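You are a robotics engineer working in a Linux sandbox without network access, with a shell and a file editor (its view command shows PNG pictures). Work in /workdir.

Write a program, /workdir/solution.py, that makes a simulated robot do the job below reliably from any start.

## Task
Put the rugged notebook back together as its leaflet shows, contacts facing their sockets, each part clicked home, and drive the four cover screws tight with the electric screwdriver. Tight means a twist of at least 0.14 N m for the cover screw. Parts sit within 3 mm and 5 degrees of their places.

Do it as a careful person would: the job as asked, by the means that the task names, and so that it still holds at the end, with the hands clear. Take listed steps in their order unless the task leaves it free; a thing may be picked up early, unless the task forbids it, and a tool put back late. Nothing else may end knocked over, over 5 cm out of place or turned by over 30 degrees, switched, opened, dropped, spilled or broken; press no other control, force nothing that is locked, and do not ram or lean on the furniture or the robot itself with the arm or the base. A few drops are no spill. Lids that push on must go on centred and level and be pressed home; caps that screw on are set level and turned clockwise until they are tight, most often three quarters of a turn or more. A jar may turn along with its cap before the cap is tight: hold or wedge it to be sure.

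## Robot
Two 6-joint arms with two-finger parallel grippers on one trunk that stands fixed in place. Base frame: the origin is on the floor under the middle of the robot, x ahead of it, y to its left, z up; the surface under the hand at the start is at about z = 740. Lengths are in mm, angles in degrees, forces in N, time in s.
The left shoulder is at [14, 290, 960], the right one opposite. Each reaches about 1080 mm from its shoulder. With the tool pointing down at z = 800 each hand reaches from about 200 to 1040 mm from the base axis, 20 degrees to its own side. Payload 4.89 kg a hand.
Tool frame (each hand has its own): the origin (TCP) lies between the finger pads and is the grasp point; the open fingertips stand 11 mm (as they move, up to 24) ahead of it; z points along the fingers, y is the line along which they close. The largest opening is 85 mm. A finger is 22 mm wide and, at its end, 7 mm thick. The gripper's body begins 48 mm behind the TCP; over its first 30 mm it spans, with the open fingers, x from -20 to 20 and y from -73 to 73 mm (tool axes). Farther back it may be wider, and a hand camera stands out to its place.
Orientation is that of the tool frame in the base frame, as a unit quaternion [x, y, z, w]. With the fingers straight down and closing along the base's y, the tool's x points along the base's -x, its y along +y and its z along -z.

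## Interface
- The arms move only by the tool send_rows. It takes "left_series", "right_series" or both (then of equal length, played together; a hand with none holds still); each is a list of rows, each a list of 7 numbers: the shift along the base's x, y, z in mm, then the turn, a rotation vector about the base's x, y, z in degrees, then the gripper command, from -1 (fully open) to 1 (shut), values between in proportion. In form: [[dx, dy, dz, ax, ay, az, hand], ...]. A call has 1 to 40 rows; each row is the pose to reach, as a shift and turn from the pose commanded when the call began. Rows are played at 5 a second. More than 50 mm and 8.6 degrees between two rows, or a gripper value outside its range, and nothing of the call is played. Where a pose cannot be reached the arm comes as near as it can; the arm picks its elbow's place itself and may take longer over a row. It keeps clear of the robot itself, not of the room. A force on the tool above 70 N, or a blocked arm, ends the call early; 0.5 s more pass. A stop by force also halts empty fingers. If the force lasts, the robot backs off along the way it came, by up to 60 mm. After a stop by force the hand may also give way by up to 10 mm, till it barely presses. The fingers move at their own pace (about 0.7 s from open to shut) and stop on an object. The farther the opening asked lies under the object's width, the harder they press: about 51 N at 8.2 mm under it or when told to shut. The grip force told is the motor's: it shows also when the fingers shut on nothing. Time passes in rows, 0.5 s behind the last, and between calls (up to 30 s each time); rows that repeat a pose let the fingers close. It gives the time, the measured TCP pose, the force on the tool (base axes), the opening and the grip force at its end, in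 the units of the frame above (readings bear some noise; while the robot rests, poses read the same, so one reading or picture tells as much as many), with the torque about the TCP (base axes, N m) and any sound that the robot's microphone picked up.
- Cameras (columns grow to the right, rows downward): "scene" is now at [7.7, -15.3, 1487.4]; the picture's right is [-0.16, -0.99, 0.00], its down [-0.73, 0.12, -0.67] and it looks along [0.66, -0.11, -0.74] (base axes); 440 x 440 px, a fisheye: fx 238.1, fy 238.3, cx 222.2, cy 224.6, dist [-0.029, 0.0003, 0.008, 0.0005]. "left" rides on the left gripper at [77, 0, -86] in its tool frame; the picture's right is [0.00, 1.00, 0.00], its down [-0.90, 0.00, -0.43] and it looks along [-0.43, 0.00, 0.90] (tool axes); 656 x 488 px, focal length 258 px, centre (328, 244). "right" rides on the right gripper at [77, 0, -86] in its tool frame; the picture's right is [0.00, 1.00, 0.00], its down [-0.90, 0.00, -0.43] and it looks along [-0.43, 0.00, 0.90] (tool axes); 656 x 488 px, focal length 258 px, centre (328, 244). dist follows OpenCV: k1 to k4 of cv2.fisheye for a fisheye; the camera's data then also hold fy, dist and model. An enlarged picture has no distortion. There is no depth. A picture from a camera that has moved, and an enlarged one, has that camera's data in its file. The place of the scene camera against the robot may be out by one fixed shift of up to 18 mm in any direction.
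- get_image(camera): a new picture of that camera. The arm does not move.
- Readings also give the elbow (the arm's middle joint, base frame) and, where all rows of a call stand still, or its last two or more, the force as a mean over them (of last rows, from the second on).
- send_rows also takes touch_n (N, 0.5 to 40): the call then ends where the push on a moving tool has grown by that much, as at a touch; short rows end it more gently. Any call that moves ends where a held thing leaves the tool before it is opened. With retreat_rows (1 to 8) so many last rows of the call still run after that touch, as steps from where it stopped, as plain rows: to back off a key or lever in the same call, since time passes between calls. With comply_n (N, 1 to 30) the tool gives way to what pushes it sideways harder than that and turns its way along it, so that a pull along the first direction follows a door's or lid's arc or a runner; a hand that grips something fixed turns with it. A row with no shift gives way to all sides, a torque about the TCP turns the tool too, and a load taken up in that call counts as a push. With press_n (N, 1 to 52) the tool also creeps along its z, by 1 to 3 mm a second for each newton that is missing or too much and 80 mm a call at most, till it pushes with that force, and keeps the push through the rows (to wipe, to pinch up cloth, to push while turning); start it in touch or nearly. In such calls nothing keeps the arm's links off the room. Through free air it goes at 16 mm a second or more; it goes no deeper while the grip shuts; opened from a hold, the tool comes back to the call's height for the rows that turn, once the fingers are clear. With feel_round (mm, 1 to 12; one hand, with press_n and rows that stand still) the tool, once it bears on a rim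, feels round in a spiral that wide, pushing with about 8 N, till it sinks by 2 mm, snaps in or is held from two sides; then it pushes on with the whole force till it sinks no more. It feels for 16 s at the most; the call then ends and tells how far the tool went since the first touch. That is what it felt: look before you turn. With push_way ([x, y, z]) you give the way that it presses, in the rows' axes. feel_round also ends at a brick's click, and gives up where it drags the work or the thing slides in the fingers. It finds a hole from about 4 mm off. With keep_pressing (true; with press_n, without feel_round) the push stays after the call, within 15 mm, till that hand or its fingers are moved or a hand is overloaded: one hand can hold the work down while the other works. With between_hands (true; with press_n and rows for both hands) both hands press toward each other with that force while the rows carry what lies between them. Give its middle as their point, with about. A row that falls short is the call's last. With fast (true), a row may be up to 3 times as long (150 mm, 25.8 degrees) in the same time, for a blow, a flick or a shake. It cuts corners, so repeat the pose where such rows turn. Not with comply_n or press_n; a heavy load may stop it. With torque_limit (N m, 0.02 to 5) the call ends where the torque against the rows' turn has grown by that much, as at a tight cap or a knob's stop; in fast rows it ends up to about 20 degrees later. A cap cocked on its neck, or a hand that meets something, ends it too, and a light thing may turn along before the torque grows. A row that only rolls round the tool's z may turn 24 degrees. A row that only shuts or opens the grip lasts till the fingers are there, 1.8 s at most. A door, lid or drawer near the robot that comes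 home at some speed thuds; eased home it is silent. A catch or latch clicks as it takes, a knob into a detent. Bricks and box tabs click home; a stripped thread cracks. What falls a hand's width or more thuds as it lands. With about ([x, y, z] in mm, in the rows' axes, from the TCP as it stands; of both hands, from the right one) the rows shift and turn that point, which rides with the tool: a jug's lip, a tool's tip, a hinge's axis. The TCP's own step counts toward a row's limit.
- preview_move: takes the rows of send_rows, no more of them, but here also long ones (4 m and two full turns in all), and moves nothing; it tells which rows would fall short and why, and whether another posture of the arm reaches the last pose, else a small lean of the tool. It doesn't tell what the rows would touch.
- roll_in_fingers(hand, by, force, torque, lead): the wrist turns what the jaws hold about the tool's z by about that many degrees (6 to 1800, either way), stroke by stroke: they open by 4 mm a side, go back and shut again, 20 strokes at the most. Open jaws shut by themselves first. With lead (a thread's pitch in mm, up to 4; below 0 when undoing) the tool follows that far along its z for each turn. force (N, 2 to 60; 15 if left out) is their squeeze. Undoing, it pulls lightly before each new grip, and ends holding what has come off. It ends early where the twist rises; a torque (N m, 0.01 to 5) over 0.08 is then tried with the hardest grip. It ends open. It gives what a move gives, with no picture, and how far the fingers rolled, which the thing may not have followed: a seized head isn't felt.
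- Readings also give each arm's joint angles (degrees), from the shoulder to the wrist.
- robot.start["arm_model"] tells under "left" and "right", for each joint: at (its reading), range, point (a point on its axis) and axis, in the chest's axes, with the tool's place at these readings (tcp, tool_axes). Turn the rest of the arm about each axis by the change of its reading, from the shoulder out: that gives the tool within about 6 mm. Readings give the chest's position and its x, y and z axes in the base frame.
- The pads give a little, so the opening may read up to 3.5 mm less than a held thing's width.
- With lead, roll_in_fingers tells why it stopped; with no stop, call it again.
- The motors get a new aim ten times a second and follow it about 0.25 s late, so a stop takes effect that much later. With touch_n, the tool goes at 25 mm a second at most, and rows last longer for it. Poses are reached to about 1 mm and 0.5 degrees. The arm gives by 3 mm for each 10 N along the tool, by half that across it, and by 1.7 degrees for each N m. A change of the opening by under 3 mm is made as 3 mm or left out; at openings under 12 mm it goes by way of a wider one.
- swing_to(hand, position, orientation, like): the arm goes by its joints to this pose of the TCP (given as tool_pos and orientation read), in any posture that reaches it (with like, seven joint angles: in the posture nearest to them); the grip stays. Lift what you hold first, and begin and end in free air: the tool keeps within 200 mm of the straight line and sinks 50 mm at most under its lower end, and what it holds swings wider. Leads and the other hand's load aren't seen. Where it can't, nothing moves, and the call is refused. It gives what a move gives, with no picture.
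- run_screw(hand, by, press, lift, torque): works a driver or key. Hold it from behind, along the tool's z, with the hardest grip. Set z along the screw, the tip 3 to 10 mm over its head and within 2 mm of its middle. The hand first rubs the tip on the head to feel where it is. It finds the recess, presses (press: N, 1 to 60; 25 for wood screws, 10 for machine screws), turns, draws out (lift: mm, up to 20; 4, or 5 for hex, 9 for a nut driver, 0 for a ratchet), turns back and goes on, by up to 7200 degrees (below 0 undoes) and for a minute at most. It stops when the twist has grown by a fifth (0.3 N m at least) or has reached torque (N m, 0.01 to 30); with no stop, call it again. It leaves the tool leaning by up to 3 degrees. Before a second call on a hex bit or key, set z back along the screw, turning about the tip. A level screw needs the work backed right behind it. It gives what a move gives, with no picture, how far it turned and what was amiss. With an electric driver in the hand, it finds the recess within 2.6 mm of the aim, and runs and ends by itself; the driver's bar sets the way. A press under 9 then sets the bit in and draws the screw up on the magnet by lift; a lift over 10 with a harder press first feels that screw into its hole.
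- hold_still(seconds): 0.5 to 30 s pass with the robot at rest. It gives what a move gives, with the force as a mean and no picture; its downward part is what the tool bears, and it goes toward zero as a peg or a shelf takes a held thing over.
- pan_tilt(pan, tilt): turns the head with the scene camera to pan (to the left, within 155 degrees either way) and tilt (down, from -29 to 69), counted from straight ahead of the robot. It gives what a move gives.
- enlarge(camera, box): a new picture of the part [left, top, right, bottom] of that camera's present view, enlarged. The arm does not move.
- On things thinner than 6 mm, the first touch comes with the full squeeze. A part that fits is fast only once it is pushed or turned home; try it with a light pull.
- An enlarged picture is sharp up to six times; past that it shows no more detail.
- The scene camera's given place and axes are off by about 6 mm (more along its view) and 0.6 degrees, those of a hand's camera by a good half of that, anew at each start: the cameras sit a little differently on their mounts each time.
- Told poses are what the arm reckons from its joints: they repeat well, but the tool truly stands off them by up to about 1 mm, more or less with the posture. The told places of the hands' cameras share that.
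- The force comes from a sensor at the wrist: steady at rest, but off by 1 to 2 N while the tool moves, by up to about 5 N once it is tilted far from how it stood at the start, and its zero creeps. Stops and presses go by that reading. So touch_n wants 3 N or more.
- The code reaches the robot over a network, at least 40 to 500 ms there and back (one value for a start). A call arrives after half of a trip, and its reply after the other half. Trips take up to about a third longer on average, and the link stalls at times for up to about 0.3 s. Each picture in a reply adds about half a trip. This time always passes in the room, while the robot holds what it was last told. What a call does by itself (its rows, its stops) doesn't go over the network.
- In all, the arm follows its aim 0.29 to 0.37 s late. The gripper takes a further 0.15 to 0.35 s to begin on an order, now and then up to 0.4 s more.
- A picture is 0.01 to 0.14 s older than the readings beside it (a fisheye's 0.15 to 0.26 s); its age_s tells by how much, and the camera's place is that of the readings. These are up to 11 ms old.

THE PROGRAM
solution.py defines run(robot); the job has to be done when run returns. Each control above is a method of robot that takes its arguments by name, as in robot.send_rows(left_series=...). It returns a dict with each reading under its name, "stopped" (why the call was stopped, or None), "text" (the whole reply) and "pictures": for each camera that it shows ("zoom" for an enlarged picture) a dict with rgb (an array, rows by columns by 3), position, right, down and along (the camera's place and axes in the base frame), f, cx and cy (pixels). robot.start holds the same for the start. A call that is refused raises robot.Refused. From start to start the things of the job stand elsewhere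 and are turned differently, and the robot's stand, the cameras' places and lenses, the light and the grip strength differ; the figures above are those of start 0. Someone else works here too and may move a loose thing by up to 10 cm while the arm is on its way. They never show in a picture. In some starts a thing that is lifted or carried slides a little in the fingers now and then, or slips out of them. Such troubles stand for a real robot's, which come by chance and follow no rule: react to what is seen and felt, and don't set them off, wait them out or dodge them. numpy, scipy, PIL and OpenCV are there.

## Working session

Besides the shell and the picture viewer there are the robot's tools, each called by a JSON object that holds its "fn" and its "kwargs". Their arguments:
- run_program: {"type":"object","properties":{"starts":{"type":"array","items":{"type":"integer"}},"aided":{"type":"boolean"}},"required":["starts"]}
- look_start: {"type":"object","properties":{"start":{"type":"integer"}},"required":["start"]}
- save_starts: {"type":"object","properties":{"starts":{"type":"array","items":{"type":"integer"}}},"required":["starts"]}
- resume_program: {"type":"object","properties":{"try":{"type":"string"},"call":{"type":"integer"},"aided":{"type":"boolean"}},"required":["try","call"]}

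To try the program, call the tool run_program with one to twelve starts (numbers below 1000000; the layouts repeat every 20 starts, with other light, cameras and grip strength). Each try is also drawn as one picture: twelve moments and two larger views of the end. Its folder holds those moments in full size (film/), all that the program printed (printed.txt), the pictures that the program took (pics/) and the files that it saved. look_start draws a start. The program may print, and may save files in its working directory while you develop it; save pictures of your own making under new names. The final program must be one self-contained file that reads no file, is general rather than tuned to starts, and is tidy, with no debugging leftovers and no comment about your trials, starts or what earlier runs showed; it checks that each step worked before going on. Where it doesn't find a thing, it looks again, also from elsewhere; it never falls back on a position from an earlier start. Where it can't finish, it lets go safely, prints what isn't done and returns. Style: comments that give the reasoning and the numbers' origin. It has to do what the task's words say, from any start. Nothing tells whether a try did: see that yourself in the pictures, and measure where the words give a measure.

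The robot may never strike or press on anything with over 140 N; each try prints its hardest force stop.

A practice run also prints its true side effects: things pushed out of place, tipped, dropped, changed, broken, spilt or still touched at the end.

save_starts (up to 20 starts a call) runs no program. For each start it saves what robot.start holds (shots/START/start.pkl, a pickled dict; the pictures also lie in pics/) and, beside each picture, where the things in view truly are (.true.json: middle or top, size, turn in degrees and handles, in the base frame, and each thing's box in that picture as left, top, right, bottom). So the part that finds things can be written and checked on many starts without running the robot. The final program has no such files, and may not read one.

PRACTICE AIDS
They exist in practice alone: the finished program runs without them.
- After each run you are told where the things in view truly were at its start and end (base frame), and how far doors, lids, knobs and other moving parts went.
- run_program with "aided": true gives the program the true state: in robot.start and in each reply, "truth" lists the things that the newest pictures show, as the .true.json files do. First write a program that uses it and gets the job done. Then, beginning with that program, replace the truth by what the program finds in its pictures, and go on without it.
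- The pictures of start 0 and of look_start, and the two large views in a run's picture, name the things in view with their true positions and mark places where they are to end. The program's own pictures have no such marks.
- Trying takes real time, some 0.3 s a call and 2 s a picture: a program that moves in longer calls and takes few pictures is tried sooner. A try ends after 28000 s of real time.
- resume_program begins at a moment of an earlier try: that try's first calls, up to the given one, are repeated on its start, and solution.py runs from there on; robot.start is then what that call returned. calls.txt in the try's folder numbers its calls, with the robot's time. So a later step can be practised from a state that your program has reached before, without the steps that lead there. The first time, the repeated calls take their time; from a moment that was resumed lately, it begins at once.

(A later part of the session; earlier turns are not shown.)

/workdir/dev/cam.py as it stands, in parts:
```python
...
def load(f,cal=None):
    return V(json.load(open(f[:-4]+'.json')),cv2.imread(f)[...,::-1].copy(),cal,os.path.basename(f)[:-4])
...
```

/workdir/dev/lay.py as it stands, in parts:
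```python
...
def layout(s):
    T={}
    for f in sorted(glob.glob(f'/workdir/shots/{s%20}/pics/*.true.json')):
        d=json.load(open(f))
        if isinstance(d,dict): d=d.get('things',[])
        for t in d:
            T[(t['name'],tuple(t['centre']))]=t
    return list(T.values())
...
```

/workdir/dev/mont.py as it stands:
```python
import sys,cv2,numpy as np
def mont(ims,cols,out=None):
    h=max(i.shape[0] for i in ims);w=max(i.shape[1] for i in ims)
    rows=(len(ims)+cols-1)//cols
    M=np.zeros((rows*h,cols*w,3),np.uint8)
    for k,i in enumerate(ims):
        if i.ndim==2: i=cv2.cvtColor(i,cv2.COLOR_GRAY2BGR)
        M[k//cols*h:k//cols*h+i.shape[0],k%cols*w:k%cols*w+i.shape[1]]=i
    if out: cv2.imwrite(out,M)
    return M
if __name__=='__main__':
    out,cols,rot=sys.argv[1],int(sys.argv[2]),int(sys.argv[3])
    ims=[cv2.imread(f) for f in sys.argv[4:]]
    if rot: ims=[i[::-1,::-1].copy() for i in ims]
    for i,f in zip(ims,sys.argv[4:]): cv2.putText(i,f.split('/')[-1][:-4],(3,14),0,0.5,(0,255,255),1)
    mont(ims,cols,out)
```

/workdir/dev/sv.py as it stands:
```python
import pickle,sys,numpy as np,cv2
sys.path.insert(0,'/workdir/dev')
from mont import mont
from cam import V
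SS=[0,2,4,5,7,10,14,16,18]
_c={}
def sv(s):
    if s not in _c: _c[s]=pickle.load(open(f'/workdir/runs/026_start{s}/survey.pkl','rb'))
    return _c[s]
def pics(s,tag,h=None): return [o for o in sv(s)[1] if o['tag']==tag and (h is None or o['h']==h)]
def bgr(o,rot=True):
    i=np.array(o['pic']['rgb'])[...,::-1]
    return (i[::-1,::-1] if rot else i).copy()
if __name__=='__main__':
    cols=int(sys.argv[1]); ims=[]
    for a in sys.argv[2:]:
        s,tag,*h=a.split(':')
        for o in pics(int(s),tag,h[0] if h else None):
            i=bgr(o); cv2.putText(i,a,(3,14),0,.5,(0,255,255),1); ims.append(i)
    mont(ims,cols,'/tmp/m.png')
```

```bash
cd /workdir; cat dev/src/c_models.py; cat dev/dv.py; cat dev/t_cal.py; cat solution.py
```

```text
# ----------------------------------------------------------------------------------------------
# The things of the job. Sizes are in mm, measured in close pictures. Each thing's frame has its
# origin in the middle of its underside and, once it is fitted, the same axes as the notebook's.
# ----------------------------------------------------------------------------------------------

TABLE = 740.0    # the height of the table top, from the task

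# The notebook lies belly up. Its origin is on the table under the middle of the bay, with y
# toward the optical drive's slot.
DECK = 40.0      # its belly, and the top of the fitted cover
HOLES = [(98, 83), (98, -83), (-98, 83), (-98, -83)]    # the brass nuts that take the screws
NUT_HEIGHT = 37.3
NUT = np.vstack([disc(0, 0, 0, 3.8, YELLOW), disc(0, 0, 0, 1.9, DARK, 12)])
DECK_EDGES = np.vstack([
    rectangle(13.7, 46.1, 122.8, 158.1, 40.4, LIGHT),             # the barcode sticker
    rectangle(-48.1, -13.9, 139.8, 200.3, 40.4, LIGHT),           # the job note
    rectangle(-108.5, 108.5, -93.5, 93.5, 39.3, DARK, 10)])       # the rim of the bay
NOTEBOOK_EDGES = np.vstack([DECK_EDGES] + [disc(x, y, NUT_HEIGHT, 3.8, YELLOW) for x, y in HOLES])

MEMORY_EDGES = np.vstack([
    rectangle(-33.9, 33.9, -15, 15, 2, GREEN)[23:],               # the board, but for its row of contacts
    line((-31.8, -12.2, 2), (31.8, -12.2, 2), YELLOW, (0, 1, 0)),  # the contacts' inner end
    rectangle(-22.1, 22.1, -5.6, 7.6, 3.5, LIGHT, 2)])            # the label
DISK_EDGES = np.vstack([
    rectangle(-34.2, 34.2, -49.2, 49.2, 7, EITHER, 6),            # the bright metal case
    rectangle(-29.1, 29.1, -35.9, 44.2, 7, LIGHT),                # the label, set back from the plug
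    block(-1.85, 1.85, -13.6, 13.6, 7, 18.6, BLUE, 2)])           # the tab
BATTERY_EDGES = np.vstack([
    block(-26.9, 26.9, -64.9, 64.9, 0.4, 16.3, DARK, 4),
    rectangle(-27.2, -20.9, 27.9, 50.1, 17.1, YELLOW, 1.5)])      # the contact patch
DRIVE_EDGES = np.vstack([
    rectangle(24.5, 51.4, -49.5, 21.5, 12.3, YELLOW),             # the laser warning
    rectangle(-51.7, -31.6, -32.7, 33.4, 12.3, EITHER, 4),        # the white label
    line((-64, -65.2, 12.3), (64, -65.2, 12.3), EITHER, (0, -1, 0), 6),
    line((-64, -65, 12.3), (-64, 60, 12.3), EITHER, (-1, 0, 0), 6),
    line((64, -65, 12.3), (64, 60, 12.3), EITHER, (1, 0, 0), 6),
    line((-64, 73, 22.3), (64, 73, 22.3), DARK, (0, 1, 0), 4, FAR_SIDE),    # the black bezel
    line((-64, 73, 0.3), (64, 73, 0.3), DARK, (0, 1, 0), 4, NEAR_SIDE),
    line((-64, 63, 22.3), (64, 63, 22.3), DARK, (0, -1, 0), 4, FAR_SIDE),
    line((-64, 63, 12.3), (64, 63, 12.3), DARK, (0, -1, 0), 4, NEAR_SIDE)])
COVER_EDGES = np.vstack([
    rectangle(-108.1, 108.1, -93.1, 93.1, 3, EITHER, 8),
    rectangle(40.05, 62.45, 40, 70.4, 3, LIGHT, 2),               # the test sticker
    rectangle(-42, -20, -74.8, -21.9, 3, DARK),                   # the two vents
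    rectangle(-70, -48, -74.8, -21.9, 3, DARK)] + [disc(x, y, 3, 3.1, EITHER, 8) for x, y in HOLES])

STAND_EDGES = block(-15, 15, -61, 61, 0, 10, BLUE)
STAND_HOLES = [(0, y, 4) for y in (45, 15, -15, -45)]    # where the screws' tips rest
# A screw's origin is its tip. It is 16 long with a head of 9 by 4, which shows as a grey disc on the stand's blue.
SCREW_LENGTH = 16.0
SCREW_ON_BLUE = disc(0, 0, 15.5, 4.45, YELLOW, 24)

# The driver's origin is the white cross on the end of its handle, with the bit 220 below it.
DRIVER_LENGTH = 220.0
CROSS_ARM = np.vstack([line((1.2, 1.2, 0), (5.1, 1.2, 0), LIGHT, (0, 1, 0), 1.1),
                       line((1.2, -1.2, 0), (5.1, -1.2, 0), LIGHT, (0, -1, 0), 1.1),
                       line((5.1, -1.2, 0), (5.1, 1.2, 0), LIGHT, (1, 0, 0), 1.1)])
DRIVER_EDGES = np.vstack([placed(CROSS_ARM, spin(turn)) for turn in (0, 90, 180, 270)]
                         + [rounded_block((-21, -21, -107), (21, 21, 0), 6.3, BLUE, 4)])
import sys,time,pickle,glob,json,os
sys.path.insert(0,'/workdir/dev')
from sv import *
for f in sorted(glob.glob('/workdir/dev/src/[a-c]_*.py')): exec(compile(open(f).read(),f,'exec'))
np.set_printoptions(precision=2,suppress=True,linewidth=200)
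def overlay(v,edges,T,k=1,box=None,reach=.5):
    im=np.clip(v.image[...,::-1],0,255).astype(np.uint8)
    loc=placed(edges,inv(v.camera)@T); at,across,scale,vis,met=nearest_edges(v,loc,reach); uv=v.pixels(loc[:,:3])
    ok=met&(np.abs(((uv-at)*across).sum(1))*scale<np.maximum(.4,.8*scale))
    if box is None: box=(0,0,656,488)
    x0,y0,x1,y1=[int(b) for b in box]; x0=max(x0,0);y0=max(y0,0)
    im=cv2.resize(im[y0:y1,x0:x1],None,fx=k,fy=k,interpolation=cv2.INTER_CUBIC)
    for p,o in zip(uv,ok):
        q=((p-(x0,y0)+.5)*k-.5)
        if np.all(np.abs(q)<5000): cv2.circle(im,tuple(np.round(q*16).astype(int)),16,(0,255,0) if o else (0,0,255),-1,cv2.LINE_AA,4)
    return im
def ortho(v,T,xr,yr,z,s,step=10,gamma=1.,grid=True):
    X,Y=np.meshgrid(xr[1]-(np.arange(int((xr[1]-xr[0])*s)))/s,yr[1]-(np.arange(int((yr[1]-yr[0])*s)))/s,indexing='ij')
    im=v.sample(v.project(apply(T,np.dstack([X,Y,X*0+z]))))[...,::-1]
    im=np.ascontiguousarray((255*np.clip(im/255,0,1)**gamma).astype(np.uint8))
    if not grid: return im
    ov=im.copy()
    for x in np.arange(np.ceil(xr[0]/step)*step,xr[1],step):
        r=int(round((xr[1]-x)*s)); cv2.line(ov,(0,r),(im.shape[1],r),(255,0,255),1)
        for i in(im,ov): cv2.putText(i,f'{x:g}',(0,r-2),0,0.35,(0,255,255),1)
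    for y in np.arange(np.ceil(yr[0]/step)*step,yr[1],step):
        c=int(round((yr[1]-y)*s)); cv2.line(ov,(c,0),(c,im.shape[0]),(255,0,255),1)
        for i in(im,ov): cv2.putText(i,f'{y:g}',(c+2,10),0,0.35,(0,255,255),1)
    return cv2.addWeighted(im,0.7,ov,0.3,0)
def loadpic(f):
    d=json.load(open(f[:-4]+'.json')); d['rgb']=cv2.imread(f)[...,::-1]; return d
def xyzr(T): return np.r_[T[:3,3],lean_and_yaw(T)[0][:2],yaw_of(T)]
NAMES=dict(memory='short memory module',disk='tabbed hard disk',battery='flat battery pack',drive='modular optical drive',cover='vented base cover',stand='blue screw stand',driver='electric cross screwdriver')
def truepose(t,k):
    z=dict(memory=754,drive=759.3,driver=966).get(k)
    if z is None or abs(t['foot_top_z'][k=='driver']-z)>1.5: z=t['foot_top_z'][k=='driver']
    return pose((t['centre'][0],t['centre'][1],z),(0,0,t['yaw']+(-180 if k=='drive' else 90)))
SC=[1,3,4,6,8,9,12,13,15,16,18,19]
def scene(s): return {o['tag']:o for o in pickle.load(open(f'/workdir/runs/027_start{s}/scene.pkl','rb'))}
exec(open('/workdir/dev/dv.py').read())
from scipy.optimize import least_squares
H=[(98,83),(98,-83),(-98,83),(-98,-83)]
ring=np.vstack([disc(0,0,0,3.9,YELLOW),disc(0,0,0,1.9,DARK,12)])
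CAL={};OBS={}
for s in SS:
    T,out=sv(s); N=T['rugged notebook']['centre']
    for h in('left','right'):
        vs=[View(o['pic'],np.eye(4)) for o in pics(s,'cal',h)]
        g=pose((N[0],N[1]-65,740)); obs=[];sc=[]
        for i,v in enumerate(vs):
            for x,y in H:
                P=np.array((x,y,37.3)); W=apply(g,P)
                f=max((fit([v],ring,c,[5,5,3,.01,.01,.01],reach=1) for c in candidates(v,ring,W,15,W[2],.6,[0],keep=2)),key=lambda f:f.score)
                sc.append(f.score)
                if f.score>.5 and f.seen==1: obs.append((v,P,v.project(f.position),i))
        OBS[s,h]=[(v.told,v.focal,v.centre,P,u,i) for v,P,u,i in obs]
        def res(x):
            G=g@pose(x[:3],x[3:6]); M=pose(x[6:9],x[9:])
            return np.concatenate([(v.pixels(apply(inv(v.camera@M)@G,P))-u)*250/v.focal/.3 for v,P,u,_ in obs]+[x/np.array([20,20,.7,.1,.1,5,5,5,8,.5,.5,.5])])
        r=least_squares(res,np.zeros(12),loss='soft_l1'); x=r.x
        M=pose(x[6:9],x[9:]); CAL[s,h]=(M,g@pose(x[:3],x[3:6]))
        print(s,h,len(obs),'N',np.round(x[:6],2),'M',np.round(x[6:],2),'rms',np.round(np.std(r.fun[:-12])*.3,2))
pickle.dump(CAL,open('/workdir/dev/cal.pkl','wb'));pickle.dump(OBS,open('/workdir/dev/obs.pkl','wb'))
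import sys; sys.path.insert(0,'/workdir/dev')
from lib import *
def run(robot):
    b=B(robot); out=[]
    S=robot.start['pictures']['scene']
    for h,y in (('left',560),('right',-560)):
        p=b.p(h); b.go(h,[430,y,1050],DOWN,v=48,hold=1)
    r=robot.get_image(camera='scene'); S=r['pictures']['scene']; out.append(dict(tag='scene',pic=S,truth=r.get('truth')))
    A=np.array([S['right'],S['down'],S['along']])
    def zoom(tag,P,radius):
        d=A@(np.array(P)-S['position']); th=np.arctan2(np.hypot(d[0],d[1]),d[2]); uv=np.array([S['cx'],S['cy']])+S['f']*th*d[:2]/np.hypot(d[0],d[1])
        w=S['f']*radius/np.linalg.norm(d)
        r=robot.enlarge(camera='scene',box=[int(round(x)) for x in (uv[0]-w,uv[1]-w,uv[0]+w,uv[1]+w)])
        out.append(dict(tag=tag,pic=r['pictures']['zoom'],truth=r.get('truth'))); return r.get('truth')
    T=zoom('wide',[600,0,760],400)
    N=[t for t in T if t['name']=='rugged notebook']
    N=np.array(N[0]['centre'] if N else [590,0,760],float)
    zoom('left',N+[50,300,0],270); zoom('back',N+[200,-60,110],250); zoom('right',N+[50,-320,0],260)
    pickle.dump(out,open('scene.pkl','wb'))
```

View /workdir/start0/pics/000_scene.png

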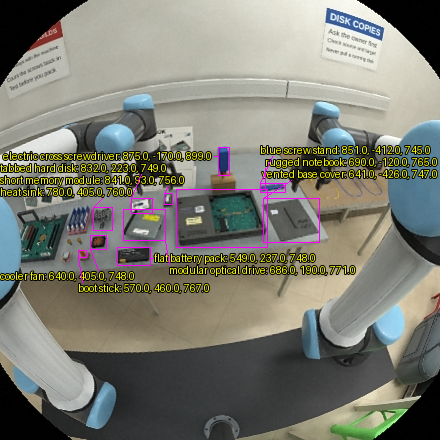

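```bash
cd /workdir; cat dev/lib.py; cat dev/sv.py; cat dev/lay.py; ls runs | tr '\n' ' '; ls shots | tr '\n' ' '
```

```text
import numpy as np, pickle, cv2
from scipy.spatial.transform import Rotation as Rot
DOWN=Rot.from_quat([0,1,0,0])
CAM=np.array([77.,0,-86])
def Rz(a): return Rot.from_euler('z',a,degrees=True)
def Ry(a): return Rot.from_euler('y',a,degrees=True)
def Rx(a): return Rot.from_euler('x',a,degrees=True)
class B:
    def __init__(s,robot):
        s.r=robot; s.st=robot.start; s.g={h:min(1,max(-1,1-2*s.st[h+'_width']/85)) if s.st[h+'_grip_force']<5 else 1 for h in('left','right')}; s.n=0; s.log=[]; s.C={}
    def p(s,h): return np.array(s.st[h+'_tool_pos'])
    def R(s,h): return Rot.from_quat(s.st[h+'_orientation'])
    def truth(s,name,pic):
        pass
    def show(s,h,tag=''):
        st=s.st
        extra=[l for l in st['text'].split('\n') if not l.startswith(('left_','right_','chest','head','t:')) and 'joints allow' not in l]
        print(file=open('log.txt','a'),*(tag,'t',st['t'],h,st[h+'_tool_pos'],np.round((s.R(h)*DOWN.inv()).as_euler('xyz',degrees=True),1).tolist(),'F',st[h+'_wrist_force'],'T',st[h+'_torque'],'w',st[h+'_width'],'g',st[h+'_grip_force'],'|',(st['stopped'] or '')[:60],[e for e in extra if not e.startswith('stopped')] or ''))
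    def go(s,h,p=None,R=None,w=None,v=40,va=7,hold=0,tag='',**kw):
        p0,R0=s.C.get(h) or (s.p(h),s.R(h))
        d=np.zeros(3) if p is None else np.array(p)-p0; rv=np.zeros(3) if R is None else (R*R0.inv()).as_rotvec(degrees=True)
        if w is not None: s.g[h]=1-2*w/85
        n=int(max(np.linalg.norm(d)/v,np.linalg.norm(rv)/va))+1
        rows=[list(d*k/n)+list(rv*k/n)+[s.g[h]] for k in range(1,n+1)]
        rows+= [rows[-1]]*hold
        s.st=s.r.send_rows(**{h+'_series':rows},**kw)
        s.C[h]=None if s.st['stopped'] or kw else (p0+d,Rot.from_rotvec(rv,degrees=True)*R0)
        if s.C[h]: tag+=' e'+str(np.round(s.p(h)-s.C[h][0],1))
        if s.C[h] and np.linalg.norm(s.p(h)-s.C[h][0])>1.3: s.C[h]=None
        s.show(h,tag); return s.st
    def rel(s,h,d=(0,0,0),rv=(0,0,0),n=1,w=None,hold=0,tag='',**kw):
        if w is not None: s.g[h]=1-2*w/85
        rows=[list(np.array(d,float)*k/n)+list(np.array(rv,float)*k/n)+[s.g[h]] for k in range(1,n+1)]
        rows+= [rows[-1]]*hold
        s.C[h]=None
        s.st=s.r.send_rows(**{h+'_series':rows},**kw); s.show(h,tag); return s.st
    def call(s,name,h,tag='',**kw):
        s.C[h]=None
        s.st=getattr(s.r,name)(**kw); s.show(h,tag); return s.st
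    def camat(s,h,c,R,**kw):
        return s.go(h,np.array(c)-R.apply(CAM),R,**kw)
    def pic(s,h):
        r=s.r.get_image(camera=h); s.last=r['pictures'][h]; return s.last
    def zoom(s,h,P,k,cam=None):
        R=s.R(h); c=s.p(h)+R.apply(CAM); d=R.inv().apply(np.array(P)-c)
        z=d@[-.429,0,.903]; u=328+258*d[1]/z; v=244+258*(d@[-.903,0,-.429])/z
        w,hh=328/k,244/k
        u=np.clip(u,w,656-w);v=np.clip(v,hh,488-hh)
        r=s.r.enlarge(camera=h,box=[int(round(x)) for x in (u-w,v-hh,u+w,v+hh)]); return r['pictures']['zoom']
import pickle,sys,numpy as np,cv2
sys.path.insert(0,'/workdir/dev')
from mont import mont
from cam import V
SS=[0,2,4,5,7,10,14,16,18]
_c={}
def sv(s):
    if s not in _c: _c[s]=pickle.load(open(f'/workdir/runs/026_start{s}/survey.pkl','rb'))
    return _c[s]
def pics(s,tag,h=None): return [o for o in sv(s)[1] if o['tag']==tag and (h is None or o['h']==h)]
def bgr(o,rot=True):
    i=np.array(o['pic']['rgb'])[...,::-1]
    return (i[::-1,::-1] if rot else i).copy()
if __name__=='__main__':
    cols=int(sys.argv[1]); ims=[]
    for a in sys.argv[2:]:
        s,tag,*h=a.split(':')
        for o in pics(int(s),tag,h[0] if h else None):
            i=bgr(o); cv2.putText(i,a,(3,14),0,.5,(0,255,255),1); ims.append(i)
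    mont(ims,cols,'/tmp/m.png')
import json,glob,numpy as np
def layout(s):
    T={}
    for f in sorted(glob.glob(f'/workdir/shots/{s%20}/pics/*.true.json')):
        d=json.load(open(f))
        if isinstance(d,dict): d=d.get('things',[])
        for t in d:
            T[(t['name'],tuple(t['centre']))]=t
    return list(T.values())
def get(s,name): return [t for t in layout(s) if t['name'].startswith(name)]
if __name__=='__main__':
    import cv2
    ims=[]
    for s in range(20):
        im=np.full((400,480,3),255,np.uint8)
        P=lambda p:(int(240-p[1]/3.2),int(400-(p[0]-100)/3))
        for t in layout(s):
            if 'size' not in t: continue
            a=np.radians(t['yaw']); sx,sy=t['size'][:2]
            if t.get('tilt')==90: sy=t['size'][2]
            if 'drive' in t['name']: sx,sy=130,146
            e=np.array([[np.cos(a),np.sin(a)],[-np.sin(a),np.cos(a)]])
            c=np.array(t['centre'][:2]); pts=[P(c+i*sx/2*e[0]+j*sy/2*e[1]) for i,j in((1,1),(1,-1),(-1,-1),(-1,1))]
            col=(0,0,255) if t['foot_top_z'][1]>900 else (0,128,255) if t['foot_top_z'][1]>795 else (0,0,0)
            cv2.polylines(im,[np.array(pts)],True,col,1)
            if t['name']!='cover screw': cv2.putText(im,t['name'].split()[-1][:4],P(c),0,.3,(255,0,0))
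        cv2.putText(im,str(s),(5,15),0,.6,(0,0,0)); cv2.rectangle(im,(0,0),(479,399),(0,0,0))
        ims.append(im)
    from mont import mont
    mont(ims,4,'/tmp/m.png')
002_start1 003_start5 004_start5 005_start3 006_start1 006_start12 006_start3 007_start3 008_start3 009_start3 010_start3 011_start3 012_start3 013_start3 014_start3 015_start3 016_start3 017_start3 018_start3 019_start3 020_start3 021_start3 022_start3 023_start3 024_start3 025_start3 026_start0 026_start10 026_start14 026_start16 026_start18 026_start2 026_start4 026_start5 026_start7 026_start9 027_start1 027_start12 027_start13 027_start15 027_start16 027_start18 027_start19 027_start3 027_start4 027_start6 027_start8 027_start9 0 1 10 11 12 13 14 15 16 17 18 19 2 3 4 5 6 7 8 9 
```

```bash
cd /workdir; python3 dev/lay.py; python3 - <<'E'
import sys; sys.path.insert(0,'dev')
from lay import *
for t in layout(3): print({k:v for k,v in t.items() if k not in('box',)})
E
ls runs/023_start3 runs/025_start3; ls runs/*/ | grep -c py
```

```text
{'name': 'short memory module', 'centre': [691.0, 83.0, 756.0], 'size': [30.0, 68.0, 4.0], 'yaw': -108.0, 'tilt': 0, 'foot_top_z': [754.0, 758.0]}
{'name': 'tabbed hard disk', 'centre': [667.0, 307.0, 749.0], 'size': [100.0, 70.0, 19.0], 'yaw': -165.0, 'tilt': 0, 'foot_top_z': [740.0, 759.0]}
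{'name': 'flat battery pack', 'centre': [371.0, 268.0, 748.0], 'size': [130.0, 54.0, 17.0], 'yaw': 63.0, 'tilt': 0, 'foot_top_z': [740.0, 757.0]}
{'name': 'modular optical drive', 'centre': [505.0, 232.0, 771.0], 'size': [130.0, 23.0, 146.0], 'yaw': 180.0, 'tilt': 90, 'foot_top_z': [759.0, 782.0]}
{'name': 'vented base cover', 'centre': [448.0, -401.0, 747.0], 'size': [186.0, 216.0, 14.0], 'yaw': -13.0, 'tilt': 0, 'foot_top_z': [740.0, 754.0]}
{'name': 'cover screw', 'centre': [716.0, -270.0, 752.0], 'size': [9.0, 9.0, 16.0], 'yaw': -124.0, 'tilt': 0, 'foot_top_z': [744.0, 760.0]}
{'name': 'cover screw', 'centre': [699.0, -295.0, 752.0], 'size': [9.0, 9.0, 16.0], 'yaw': -124.0, 'tilt': 0, 'foot_top_z': [744.0, 760.0]}
{'name': 'cover screw', 'centre': [682.0, -320.0, 752.0], 'size': [9.0, 9.0, 16.0], 'yaw': -124.0, 'tilt': 0, 'foot_top_z': [744.0, 760.0]}
{'name': 'cover screw', 'centre': [665.0, -345.0, 752.0], 'size': [9.0, 9.0, 16.0], 'yaw': -124.0, 'tilt': 0, 'foot_top_z': [744.0, 760.0]}
{'name': 'electric cross screwdriver', 'centre': [682.0, -81.0, 899.0], 'size': [42.0, 42.0, 134.0], 'yaw': -94.0, 'tilt': 0, 'foot_top_z': [832.0, 966.0]}
{'name': 'way bar (green end pushed in: it drives in; red: o', 'centre': [677.0, -81.0, 848.0], 'moves': 'slides', 'axis': [-1.0, 0.06, -0.01], 'now': 5.0, 'shut_open': [-5.0, 5.0]}
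{'name': 'foam rib', 'centre': [691.0, 83.0, 747.0], 'size': [40.0, 80.0, 14.0], 'yaw': -108.0, 'tilt': 0, 'foot_top_z': [740.0, 754.0]}
{'name': 'rugged notebook', 'centre': [490.0, -70.0, 765.0], 'size': [340.0, 240.0, 50.0], 'yaw': -90.0, 'tilt': 0, 'foot_top_z': [740.0, 790.0]}
{'name': 'electric cross screwdriver shaft', 'centre': [682.0, -81.0, 795.0], 'moves': 'turns', 'axis': [-0.01, 0.0, 1.0], 'pivot': [683.0, -81.0, 746.0], 'now': 0.0, 'shut_open': [0.0, 360.0]}
{'name': 'blue screw stand', 'centre': [690.0, -308.0, 745.0], 'size': [122.0, 30.0, 10.0], 'yaw': -124.0, 'tilt': 0, 'foot_top_z': [740.0, 750.0]}
{'name': 'tool block', 'centre': [683.0, -81.0, 775.0], 'size': [105.0, 70.0, 70.0], 'yaw': -94.0, 'tilt': 0, 'foot_top_z': [740.0, 810.0]}
runs/023_start3:
calls.txt
film
film.png
log.txt
pics
printed.txt
solution.py

runs/025_start3:
calls.txt
film
film.png
log.txt
pics
printed.txt
solution.py
47
```

View /tmp/m.png

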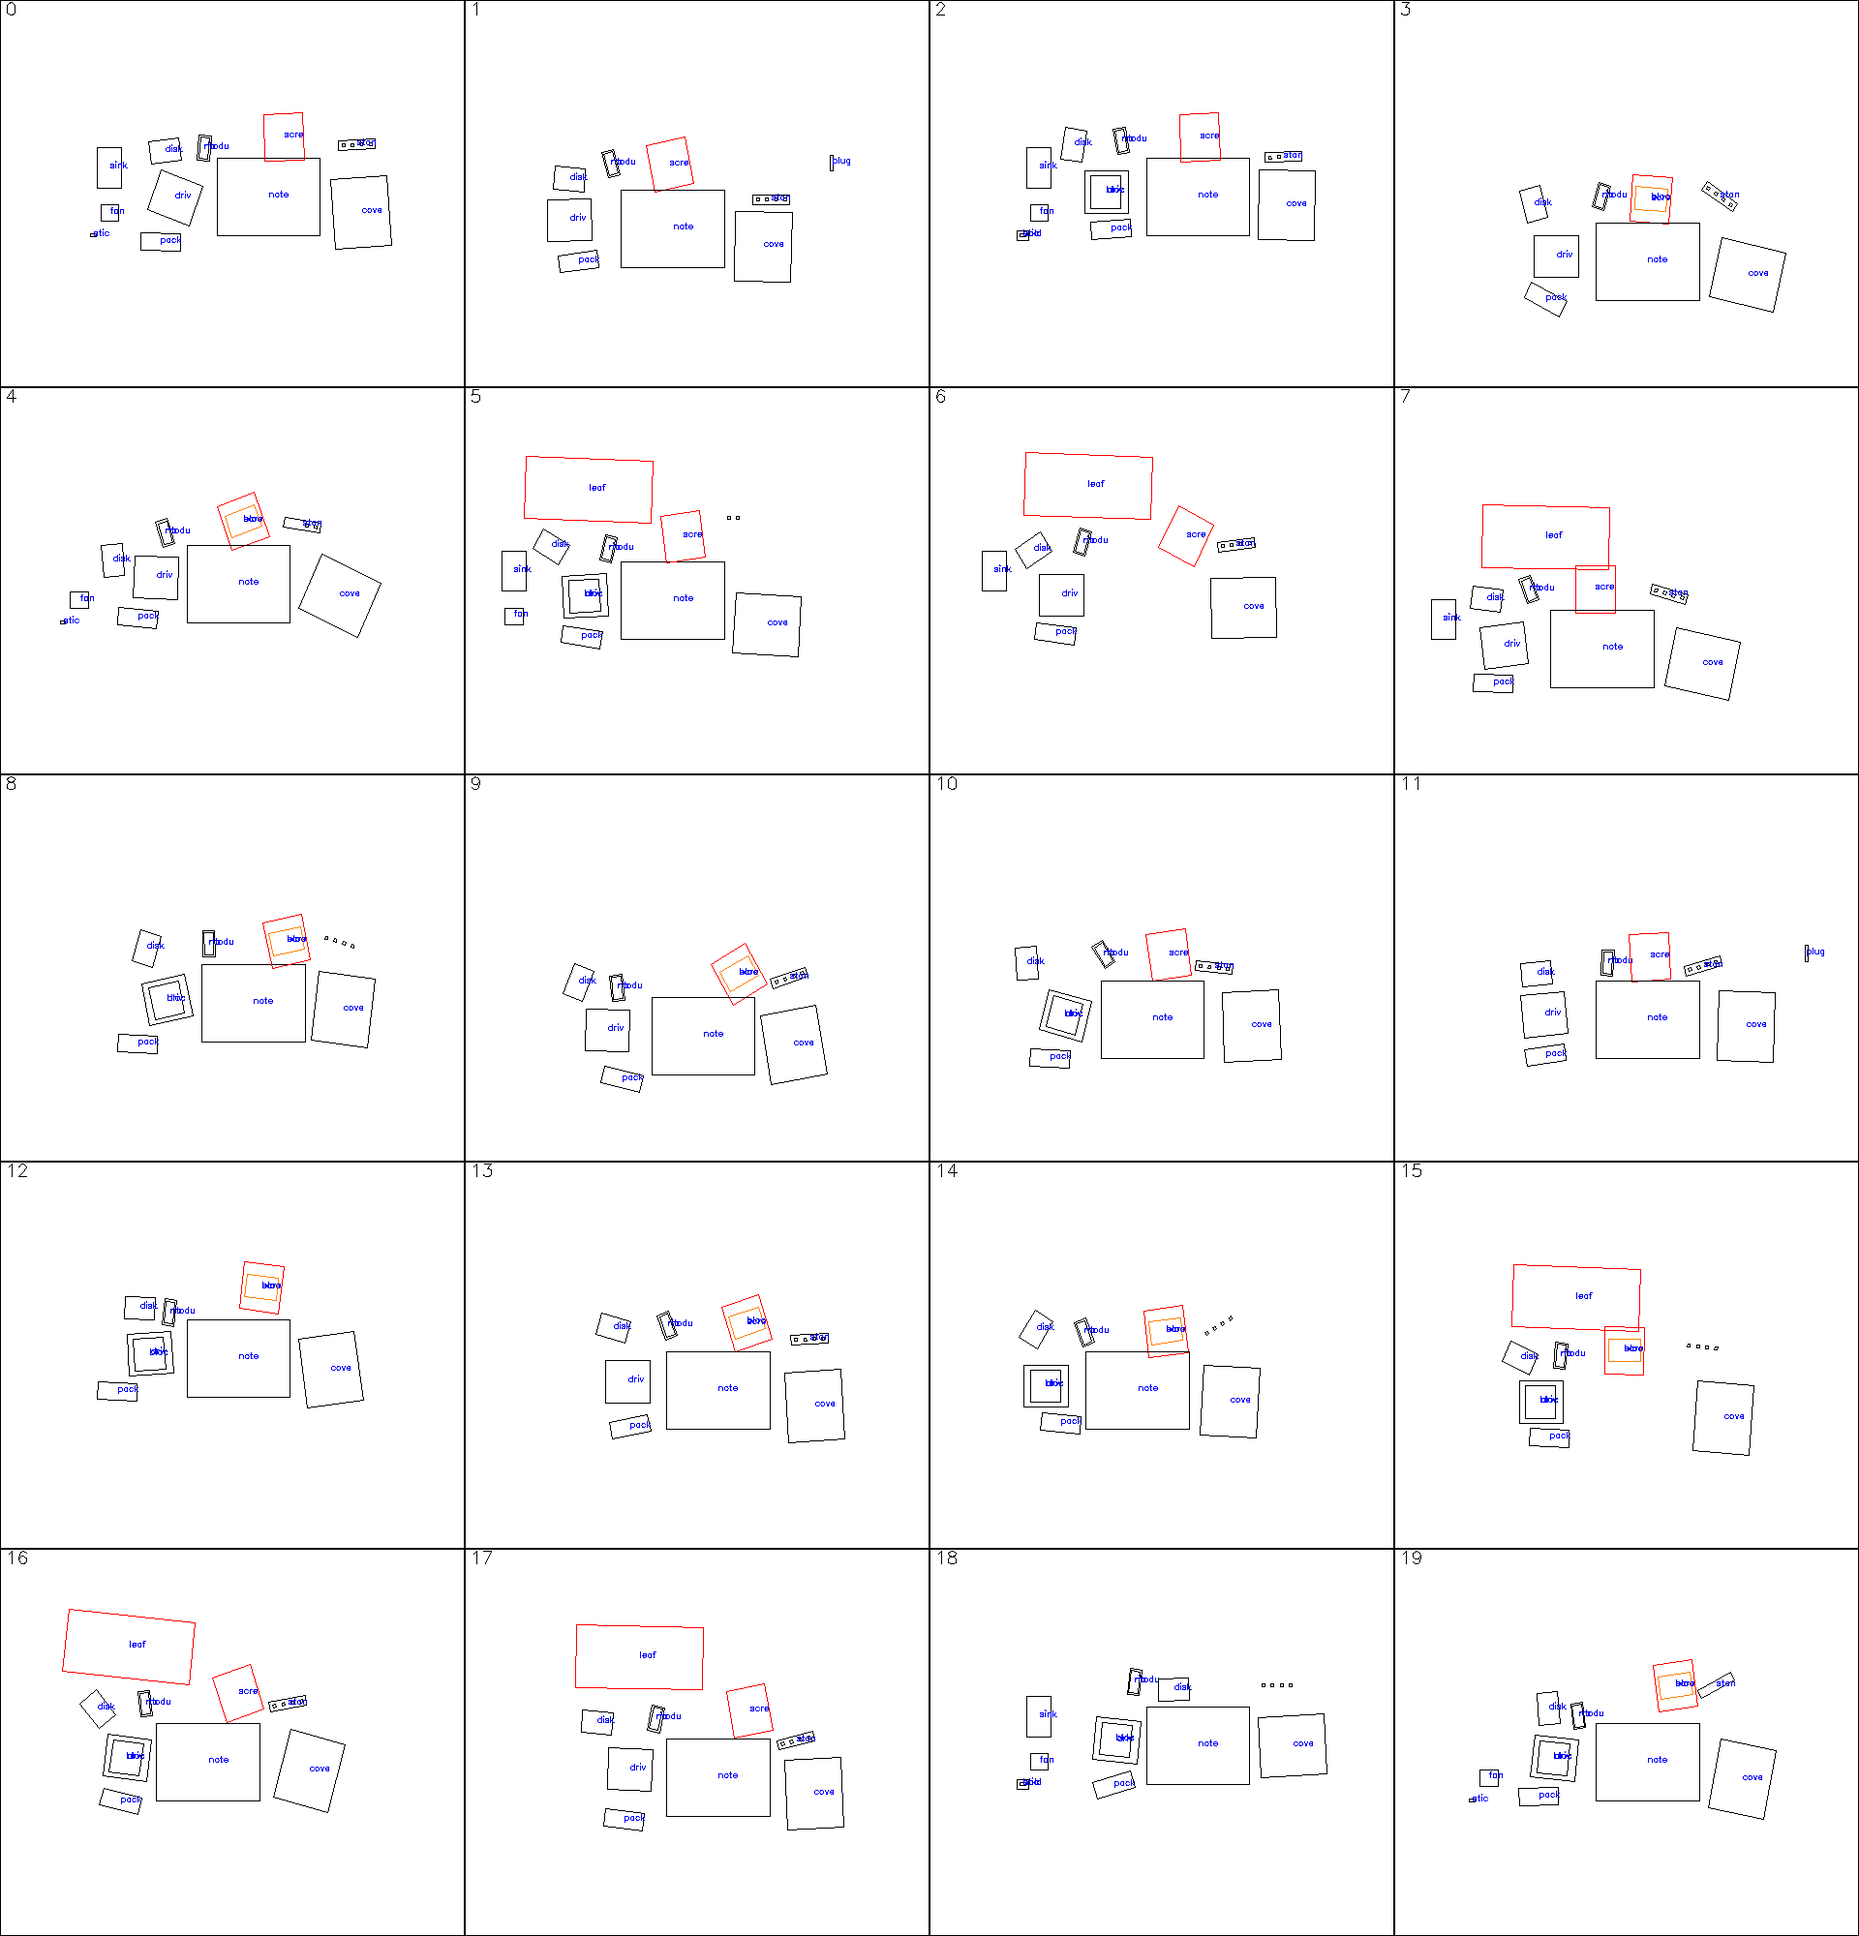

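```bash
cd /workdir; for r in 013 023 025; do echo == $r; cat runs/${r}_start3/solution.py | head -70; done; tail -30 runs/025_start3/log.txt | cut -c1-330
```

```text
== 013
import sys; sys.path.insert(0,'/workdir/dev')
from lib import *
def tr(b,h,name):
    r=b.r.get_image(camera=h)
    print([ (t['centre'],t['yaw'],t['tilt'],t['foot_top_z']) for t in r['truth'] if name in t['name']],file=open('log.txt','a'))
def run(robot):
    b=B(robot); h='left'
    N=np.array([490,-70,0.])
    b.go(h,[490,200,900],DOWN)
    # battery
    for name,P,d,psi,seat,w,wo,zg,dz,ztop in (('battery',[370,268],153,-90,[56,-65],54,68,745+20,17,774),):
        R1=Rz(d+psi)*DOWN; R2=Rz(psi)*DOWN; S=N[:2]+seat
        b.go(h,[*P,840],R1,w=wo)
        b.go(h,[*P,zg],R1,v=20,hold=2)
        b.go(h,w=0,hold=4,tag='grip '+name)
        b.go(h,[*P,840],R1,v=20)
        b.go(h,[*S,840],R2,hold=2,v=25,va=5)
        b.go(h,[*S,zg+dz+12],R2,v=20,hold=2)
        b.rel(h,[0,0,-20],n=20,touch_n=4,tag='touch')
        for f in (15,30,45):
            b.rel(h,n=8,press_n=f,comply_n=3,tag=f'press {f}')
            if 'snap' in b.st['text']: break
        b.go(h,w=w+8,hold=4)
        b.go(h,[*S,860],R2,v=20); tr(b,h,name)
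    b.go(h,[500,400,1000],DOWN)
    h='right'
    P=[448,-401]; R1=Rz(77)*DOWN; S=N[:2]+[0,-64]
    b.go(h,[*P,850],R1,w=28)
    b.go(h,[*P,744.5+24],R1,v=20,hold=2)
    b.go(h,w=0,hold=4,tag='grip cover')
    b.go(h,[*P,835],R1,v=20); tr(b,h,'base cover')
    b.go(h,[*S,835],DOWN,v=25,va=5,hold=2); tr(b,h,'base cover')
    b.go(h,[*S,815],DOWN,v=10,hold=2)
    b.rel(h,[0,0,-20],n=20,touch_n=4,tag='touch'); tr(b,h,'base cover')
    for f in (15,30,45):
        b.rel(h,n=8,press_n=f,comply_n=3,tag=f'press {f}')
        if 'snap' in b.st['text']: break
    b.go(h,w=24,hold=4)
    b.go(h,[*S,950],DOWN,v=20,w=85); tr(b,h,'base cover')

    P=[681.6,-81]; R1=Rz(-4)*DOWN
    b.go(h,[*S,1040],DOWN,w=70)
    b.go(h,[*P,1040],R1,hold=2); b.pic(h)
    b.go(h,[*P,945],R1,v=20,hold=2)
    b.go(h,w=0,hold=4,tag='grip driver'); b.pic(h)
    b.go(h,[*P,1040],R1,v=15,hold=2,tag='lifted'); tr(b,h,'screwdriver')
== 023
import sys; sys.path.insert(0,'/workdir/dev')
from lib import *
def tr(b,h,name):
    r=b.r.get_image(camera=h)
    print([ (t['centre'],t.get('yaw'),t.get('tilt'),t.get('now')) for t in r['truth'] if name in t['name']],file=open('log.txt','a'))
def run(robot):
    b=B(robot); h='right'
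    for S,H in (([699.2,-295],[392,-51.5]),([682.2,-320],[588,-217.5]),([665.2,-344.8],[392,-217.5])):
        b.go(h,[560,-270,835],DOWN,w=20)
        b.go(h,[*S,835],DOWN)
        b.go(h,[*S,775.2],DOWN,v=10,hold=2)
        b.go(h,w=0,hold=4,tag='grip')
        b.go(h,[*S,795],DOWN,v=5)
        b.go(h,[*S,835],DOWN,v=20)
        b.go(h,[588,-270,835],DOWN,v=30)
        b.go(h,[*H,835],DOWN,v=30)
        b.go(h,[*H,815],DOWN,v=15,hold=2)
        b.rel(h,[0,0,-15],n=15,touch_n=3,tag='touch')
        b.go(h,w=20,hold=4,tag='open'); b.zoom(h,[*H,790],3)
        b.rel(h,[0,0,30],n=3); tr(b,h,'cover screw')
    P=[681.6,-81]
    b.go(h,[450,-150,1020],DOWN,w=70)
    b.go(h,[*P,1020],Rz(86)*DOWN)
    b.go(h,[*P,942],Rz(86)*DOWN,v=20,hold=2)
    b.go(h,w=0,hold=4,tag='grip driver')
    b.go(h,[*P,1030],Rz(86)*DOWN,v=15,hold=2,tag='lifted'); tr(b,h,'screw')
    H=[588,-51.5]
    b.go(h,[*H,1030],DOWN,v=20)
    b.go(h,[*H,788+196+5],DOWN,v=10,hold=2); b.zoom(h,[*H,788],6); b.zoom('left',[*H,788],6); tr(b,h,'screw')
== 025
import sys; sys.path.insert(0,'/workdir/dev')
from lib import *
def tr(b,h,name):
    r=b.r.get_image(camera=h)
    print([ (t['centre'],t.get('yaw'),t.get('tilt'),t.get('now')) for t in r['truth'] if name in t['name']],file=open('log.txt','a'))
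def run(robot):
    b=B(robot); h='right'
    b.call('hold_still',h,seconds=0.5)
    for k in range(6):
        b.rel(h,[0,0,-1.5],n=1,tag='down')
    tr(b,h,'screw')
    for k in range(3):
        b.rel(h,rv=[0,0,-2],n=2,tag='twist')
    tr(b,h,'screw')
    b.rel(h,rv=[0,0,6],n=2,tag='twist')
    b.rel(h,[0,0,9],n=2,tag='up')
    b.rel(h,[0,0,8],n=2,tag='up')
    b.call('run_screw',h,hand=h,by=7200,press=15,lift=4,tag='drive'); print(b.st['text'])
    tr(b,h,'screw')
 t 385.8 right [587.3, -217.2, 977.0] [-0.2, 0.1, 1.8] F [-0.4, 0.1, -5.6] T [-0.01, -0.06, 0.08] w 42.2 g 49.0 |  
down t 386.8 right [587.4, -217.1, 977.0] [-0.2, 0.2, 1.8] F [-0.5, 0.0, -0.8] T [0.03, 0.01, 0.07] w 42.2 g 48.7 |  
down t 387.8 right [587.3, -217.1, 977.0] [-0.2, 0.2, 1.8] F [-0.2, 0.1, 2.5] T [0.0, 0.02, 0.08] w 42.2 g 48.8 |  
down t 388.7 right [587.3, -217.0, 976.8] [-0.2, 0.2, 1.8] F [-0.7, 0.0, 4.6] T [-0.01, -0.01, 0.09] w 42.2 g 49.2 |  
down t 389.7 right [587.4, -216.9, 976.8] [-0.3, 0.2, 3.0] F [-1.1, -0.1, 9.0] T [-0.04, 0.07, 0.68] w 42.2 g 49.9 |  ['heard: click']
down t 390.6 right [587.6, -216.7, 976.8] [-0.3, 0.2, 3.0] F [-1.6, -0.5, 11.5] T [-0.03, 0.1, 0.68] w 42.2 g 48.9 |  
down t 391.6 right [587.8, -216.4, 976.9] [-0.3, 0.4, 3.0] F [-1.9, -0.6, 16.3] T [-0.06, 0.25, 0.67] w 42.2 g 49.3 |  
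[([588.0, -52.0, 776.0], -101.0, 0, None), ([392.0, -52.0, 780.0], -124.0, 0, None), ([588.0, -218.0, 776.0], -125.0, 0, None), ([588.0, -217.0, 934.0], -177.0, 0, None), ([588.0, -218.0, 830.0], None, None, -4364.4), ([690.0, -308.0, 745.0], -124.0, 0, None)]
twist t 392.9 right [588.2, -215.9, 976.9] [-0.5, 0.4, 2.6] F [-9.1, -2.0, 22.7] T [-0.01, 0.29, 1.84] w 42.2 g 49.6 |  
twist t 394.1 right [588.1, -216.0, 977.0] [-0.5, 0.4, 1.9] F [-1.6, -1.3, 15.9] T [-0.06, 0.19, 2.47] w 42.2 g 49.3 |  
twist t 395.3 right [587.2, -216.1, 976.9] [-0.3, 0.0, 0.9] F [-1.7, 1.9, 15.6] T [-0.16, 0.15, 2.81] w 42.6 g 50.1 |  
[([588.0, -52.0, 776.0], -101.0, 0, None), ([392.0, -52.0, 780.0], -124.0, 0, None), ([588.0, -217.0, 934.0], -178.0, 0, None), ([588.0, -218.0, 830.0], None, None, -4363.9), ([690.0, -308.0, 745.0], -124.0, 0, None)]
twist t 396.6 right [587.1, -216.9, 976.7] [-0.2, -0.1, 1.4] F [-1.0, -0.1, 15.8] T [-0.02, 0.09, -0.03] w 42.9 g 49.6 |  
up t 397.8 right [586.6, -217.0, 976.8] [-0.2, -0.2, 1.5] F [0.8, -0.1, -5.3] T [0.02, -0.23, 0.01] w 42.6 g 49.6 |  
up t 399.0 right [586.8, -216.9, 986.1] [-0.2, 0.0, 1.5] F [-0.3, -0.1, -3.7] T [0.02, -0.05, -0.01] w 42.6 g 49.6 |  
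drive t 455.7 right [589.9, -216.7, 977.0] [-0.2, 0.8, 4.5] F [0.0, 0.1, -6.3] T [0.03, -0.02, 0.1] w 42.2 g 49.5 | the twist has grown ['heard: click, click, click', 'turned: 0.0']
[([588.0, -52.0, 776.0], -101.0, 0, None), ([392.0, -52.0, 780.0], -124.0, 0, None), ([588.0, -218.0, 776.0], -125.0, 0, None), ([590.0, -217.0, 934.0], -175.0, 1, None), ([588.0, -218.0, 830.0], None, None, -4455.8), ([690.0, -308.0, 745.0], -124.0, 0, None)]
```

```bash
cd /workdir; python3 - <<'E'
import pickle
d=pickle.load(open('shots/3/start.pkl','rb'))
print(d.keys()); print(d['arm_model']['left']); print({k:(v if k!='rgb' else v.shape) for k,v in d['pictures']['scene'].items()})
E
cat runs/026_start0/solution.py; grep -h -i "left the tool\|heard" runs/0*/log.txt | sed 's/.*|//' | sort | uniq -c | sort -rn | head -20 | cut -c1-300
```

```text
dict_keys(['stopped', 'text', 't', 'left_tool_pos', 'left_orientation', 'left_wrist_force', 'left_torque', 'left_width', 'left_grip_force', 'left_joint angles', 'left_elbow', 'right_tool_pos', 'right_orientation', 'right_wrist_force', 'right_torque', 'right_width', 'right_grip_force', 'right_joint angles', 'right_elbow', 'chest position', 'chest axes', 'head pan, tilt', 'pictures', 'arm_model'])
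{'at': [19.41, 12.94, 0.0, 95.34, 108.2, 90.16, 19.36], 'range': [[-170.0, 170.0], [-95.0, 112.0], [0.0, 0.0], [2.0, 164.0], [-66.0, 273.0], [-170.0, 170.0], [-175.0, 175.0]], 'point': [[60.0, 420.0, 0.0], [14.1, 289.8, 0.0], [14.1, 289.8, 0.0], [147.5, 381.8, 414.2], [498.5, 258.1, 291.2], [456.3, 138.3, 291.2], [550.6, 105.3, 191.1]], 'axis': [[0.0, 0.0, -1.0], [0.3323, 0.9432, 0.0], [0.0, 0.0, 0.0], [0.3323, 0.9432, 0.0], [-0.3323, -0.9432, 0.0], [0.9432, -0.3323, -0.0013], [0.0003, -0.003, 1.0]], 'slides': [False, False, False, False, False, False, False], 'tcp': [550.6, 105.8, 49.1], 'tool_axes': [[-1.0, 0.0008, 0.0003], [0.0008, 1.0, 0.003], [-0.0003, 0.003, -1.0]]}
{'position': array([ 1.5700e+01, -7.0000e-01,  1.4979e+03]), 'right': array([-0.0071, -1.    ,  0.    ]), 'down': array([-0.6649,  0.0047, -0.7469]), 'along': array([ 0.7469, -0.0053, -0.6649]), 'f': 238.1, 'cx': 222.2, 'cy': 224.6, 'fy': 238.3, 'dist': array([-0.029 ,  0.0003,  0.008 ,  0.0005]), 'model': 'fisheye', 'age_s': 0.182, 'rgb': (440, 440, 3)}
import sys; sys.path.insert(0,'/workdir/dev')
from lib import *
def run(robot):
    b=B(robot); out=[]; T={}
    def keep(tag,h,r,key):
        p=r['pictures'][key]
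        for t in r.get('truth',[]):
            if t['name']=='cover screw': T.setdefault('screws',{})[tuple(t['centre'])]=t
            else: T[t['name']]=t
        out.append(dict(tag=tag,h=h,pic=p,tcp=b.p(h),quat=b.st[h+'_orientation'],truth=r.get('truth')))
    def wide(tag,h): keep(tag,h,robot.get_image(camera=h),h)
    def box(tag,h,bx): keep(tag,h,robot.enlarge(camera=h,box=bx),'zoom')
    def zoom(tag,h,P,k):
        R=b.R(h); c=b.p(h)+R.apply(CAM); d=R.inv().apply(np.array(P)-c)
        z=d@[-.429,0,.903]; u=328+258*d[1]/z; v=244+258*(d@[-.903,0,-.429])/z
        w,hh=328/k,244/k
        u=np.clip(u,w,656-w);v=np.clip(v,hh,488-hh)
        box(tag,h,[int(round(x)) for x in (u-w,v-hh,u+w,v+hh)])
    for h,y in (('left',230),('right',-290)):
        p=b.p(h); b.go(h,[p[0],p[1],1114],v=48); b.camat(h,[520,y,1200],DOWN,v=48,hold=1); wide('first',h)
    N=np.array(T['rugged notebook']['centre'],float); Bc=N+[0,-64,0]; Bc[2]=777
    def cal(h):
        for yaw,tilt,H,k in ((0,0,270,1.9),(90,0,250,1.8),(0,25,260,1.9),(-90,0,250,1.8),(0,-20,240,1.7),(0,0,190,1.35)):
            R=Rz(yaw)*Ry(tilt)*DOWN
            a=np.radians(8-tilt)
            c=Bc+Rz(yaw).apply([-H*np.tan(a),0,H])
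            b.camat(h,c,R,v=48,va=8.4,hold=1); zoom(f'cal',h,Bc,k)
    def look(h,name,P,yaw,zg,w,k1,k2):
        R=Rz(yaw)*DOWN
        p=b.p(h); b.go(h,[p[0],p[1],1010],v=48,w=85)
        b.camat(h,[P[0]-50,P[1],1096],DOWN,v=48,va=8.4,hold=1); zoom(name+'1',h,P,k1)
        b.go(h,[P[0],P[1],1010],R,v=48,va=8.4,w=w)
        b.go(h,[P[0],P[1],zg],R,v=48,hold=1); zoom(name+'2',h,P,k2)
    sym=lambda a:(a+90)%180-90
    for h,dy in (('left',250),('right',-300)):
        b.camat(h,[N[0]-50,N[1]+dy,1200],DOWN,v=48,hold=1); wide('zonew',h); box('zone',h,[135,0,521,287])
        if h=='left': b.go(h,[450,520,1114],v=48)
    h='right'; cal(h)
    t=T['vented base cover']; look(h,'cover',t['centre'],sym(t['yaw']+90),860,85,2,1.1)
    t=T['blue screw stand']; look(h,'stand',t['centre'][:2]+[760],0,860,85,5,2.7)
    t=T['electric cross screwdriver']; look(h,'driver',t['centre'][:2]+[960],sym(t['yaw']),1005,85,4,2.5)
    b.go(h,[450,-520,1114],DOWN,v=48)
    h='left'; b.go(h,[*Bc[:2],1050],v=48); cal(h)
    t=T['short memory module']; look(h,'memory',t['centre'],sym(t['yaw']+90),820,44,6,4)
    t=T['tabbed hard disk']; look(h,'disk',t['centre'],sym(t['yaw']),830,85,5,2.5)
    t=T['flat battery pack']; look(h,'battery',t['centre'],sym(t['yaw']),830,85,4,2)
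    t=T['modular optical drive']; look(h,'drive',t['centre'],sym(t['yaw']),860,85,3,1.6)
    pickle.dump((T,out),open('survey.pkl','wb'))
      7   ['heard: snap']
      2  the twist has grown ['heard: click', 'turned: 0.0']
      1  the twist has grown ['heard: click, click, click', 'turned: 0.0']
      1  stopped in row 8 (left hand): the held thing left the tool;  
      1  stopped in row 4 (left hand): the held thing left the tool;  
      1  stopped in row 16 (left hand): the held thing left the tool; 
      1  stopped in row 1 (right hand): the held thing left the tool; ['heard: thud']
      1   ['heard: click']
```

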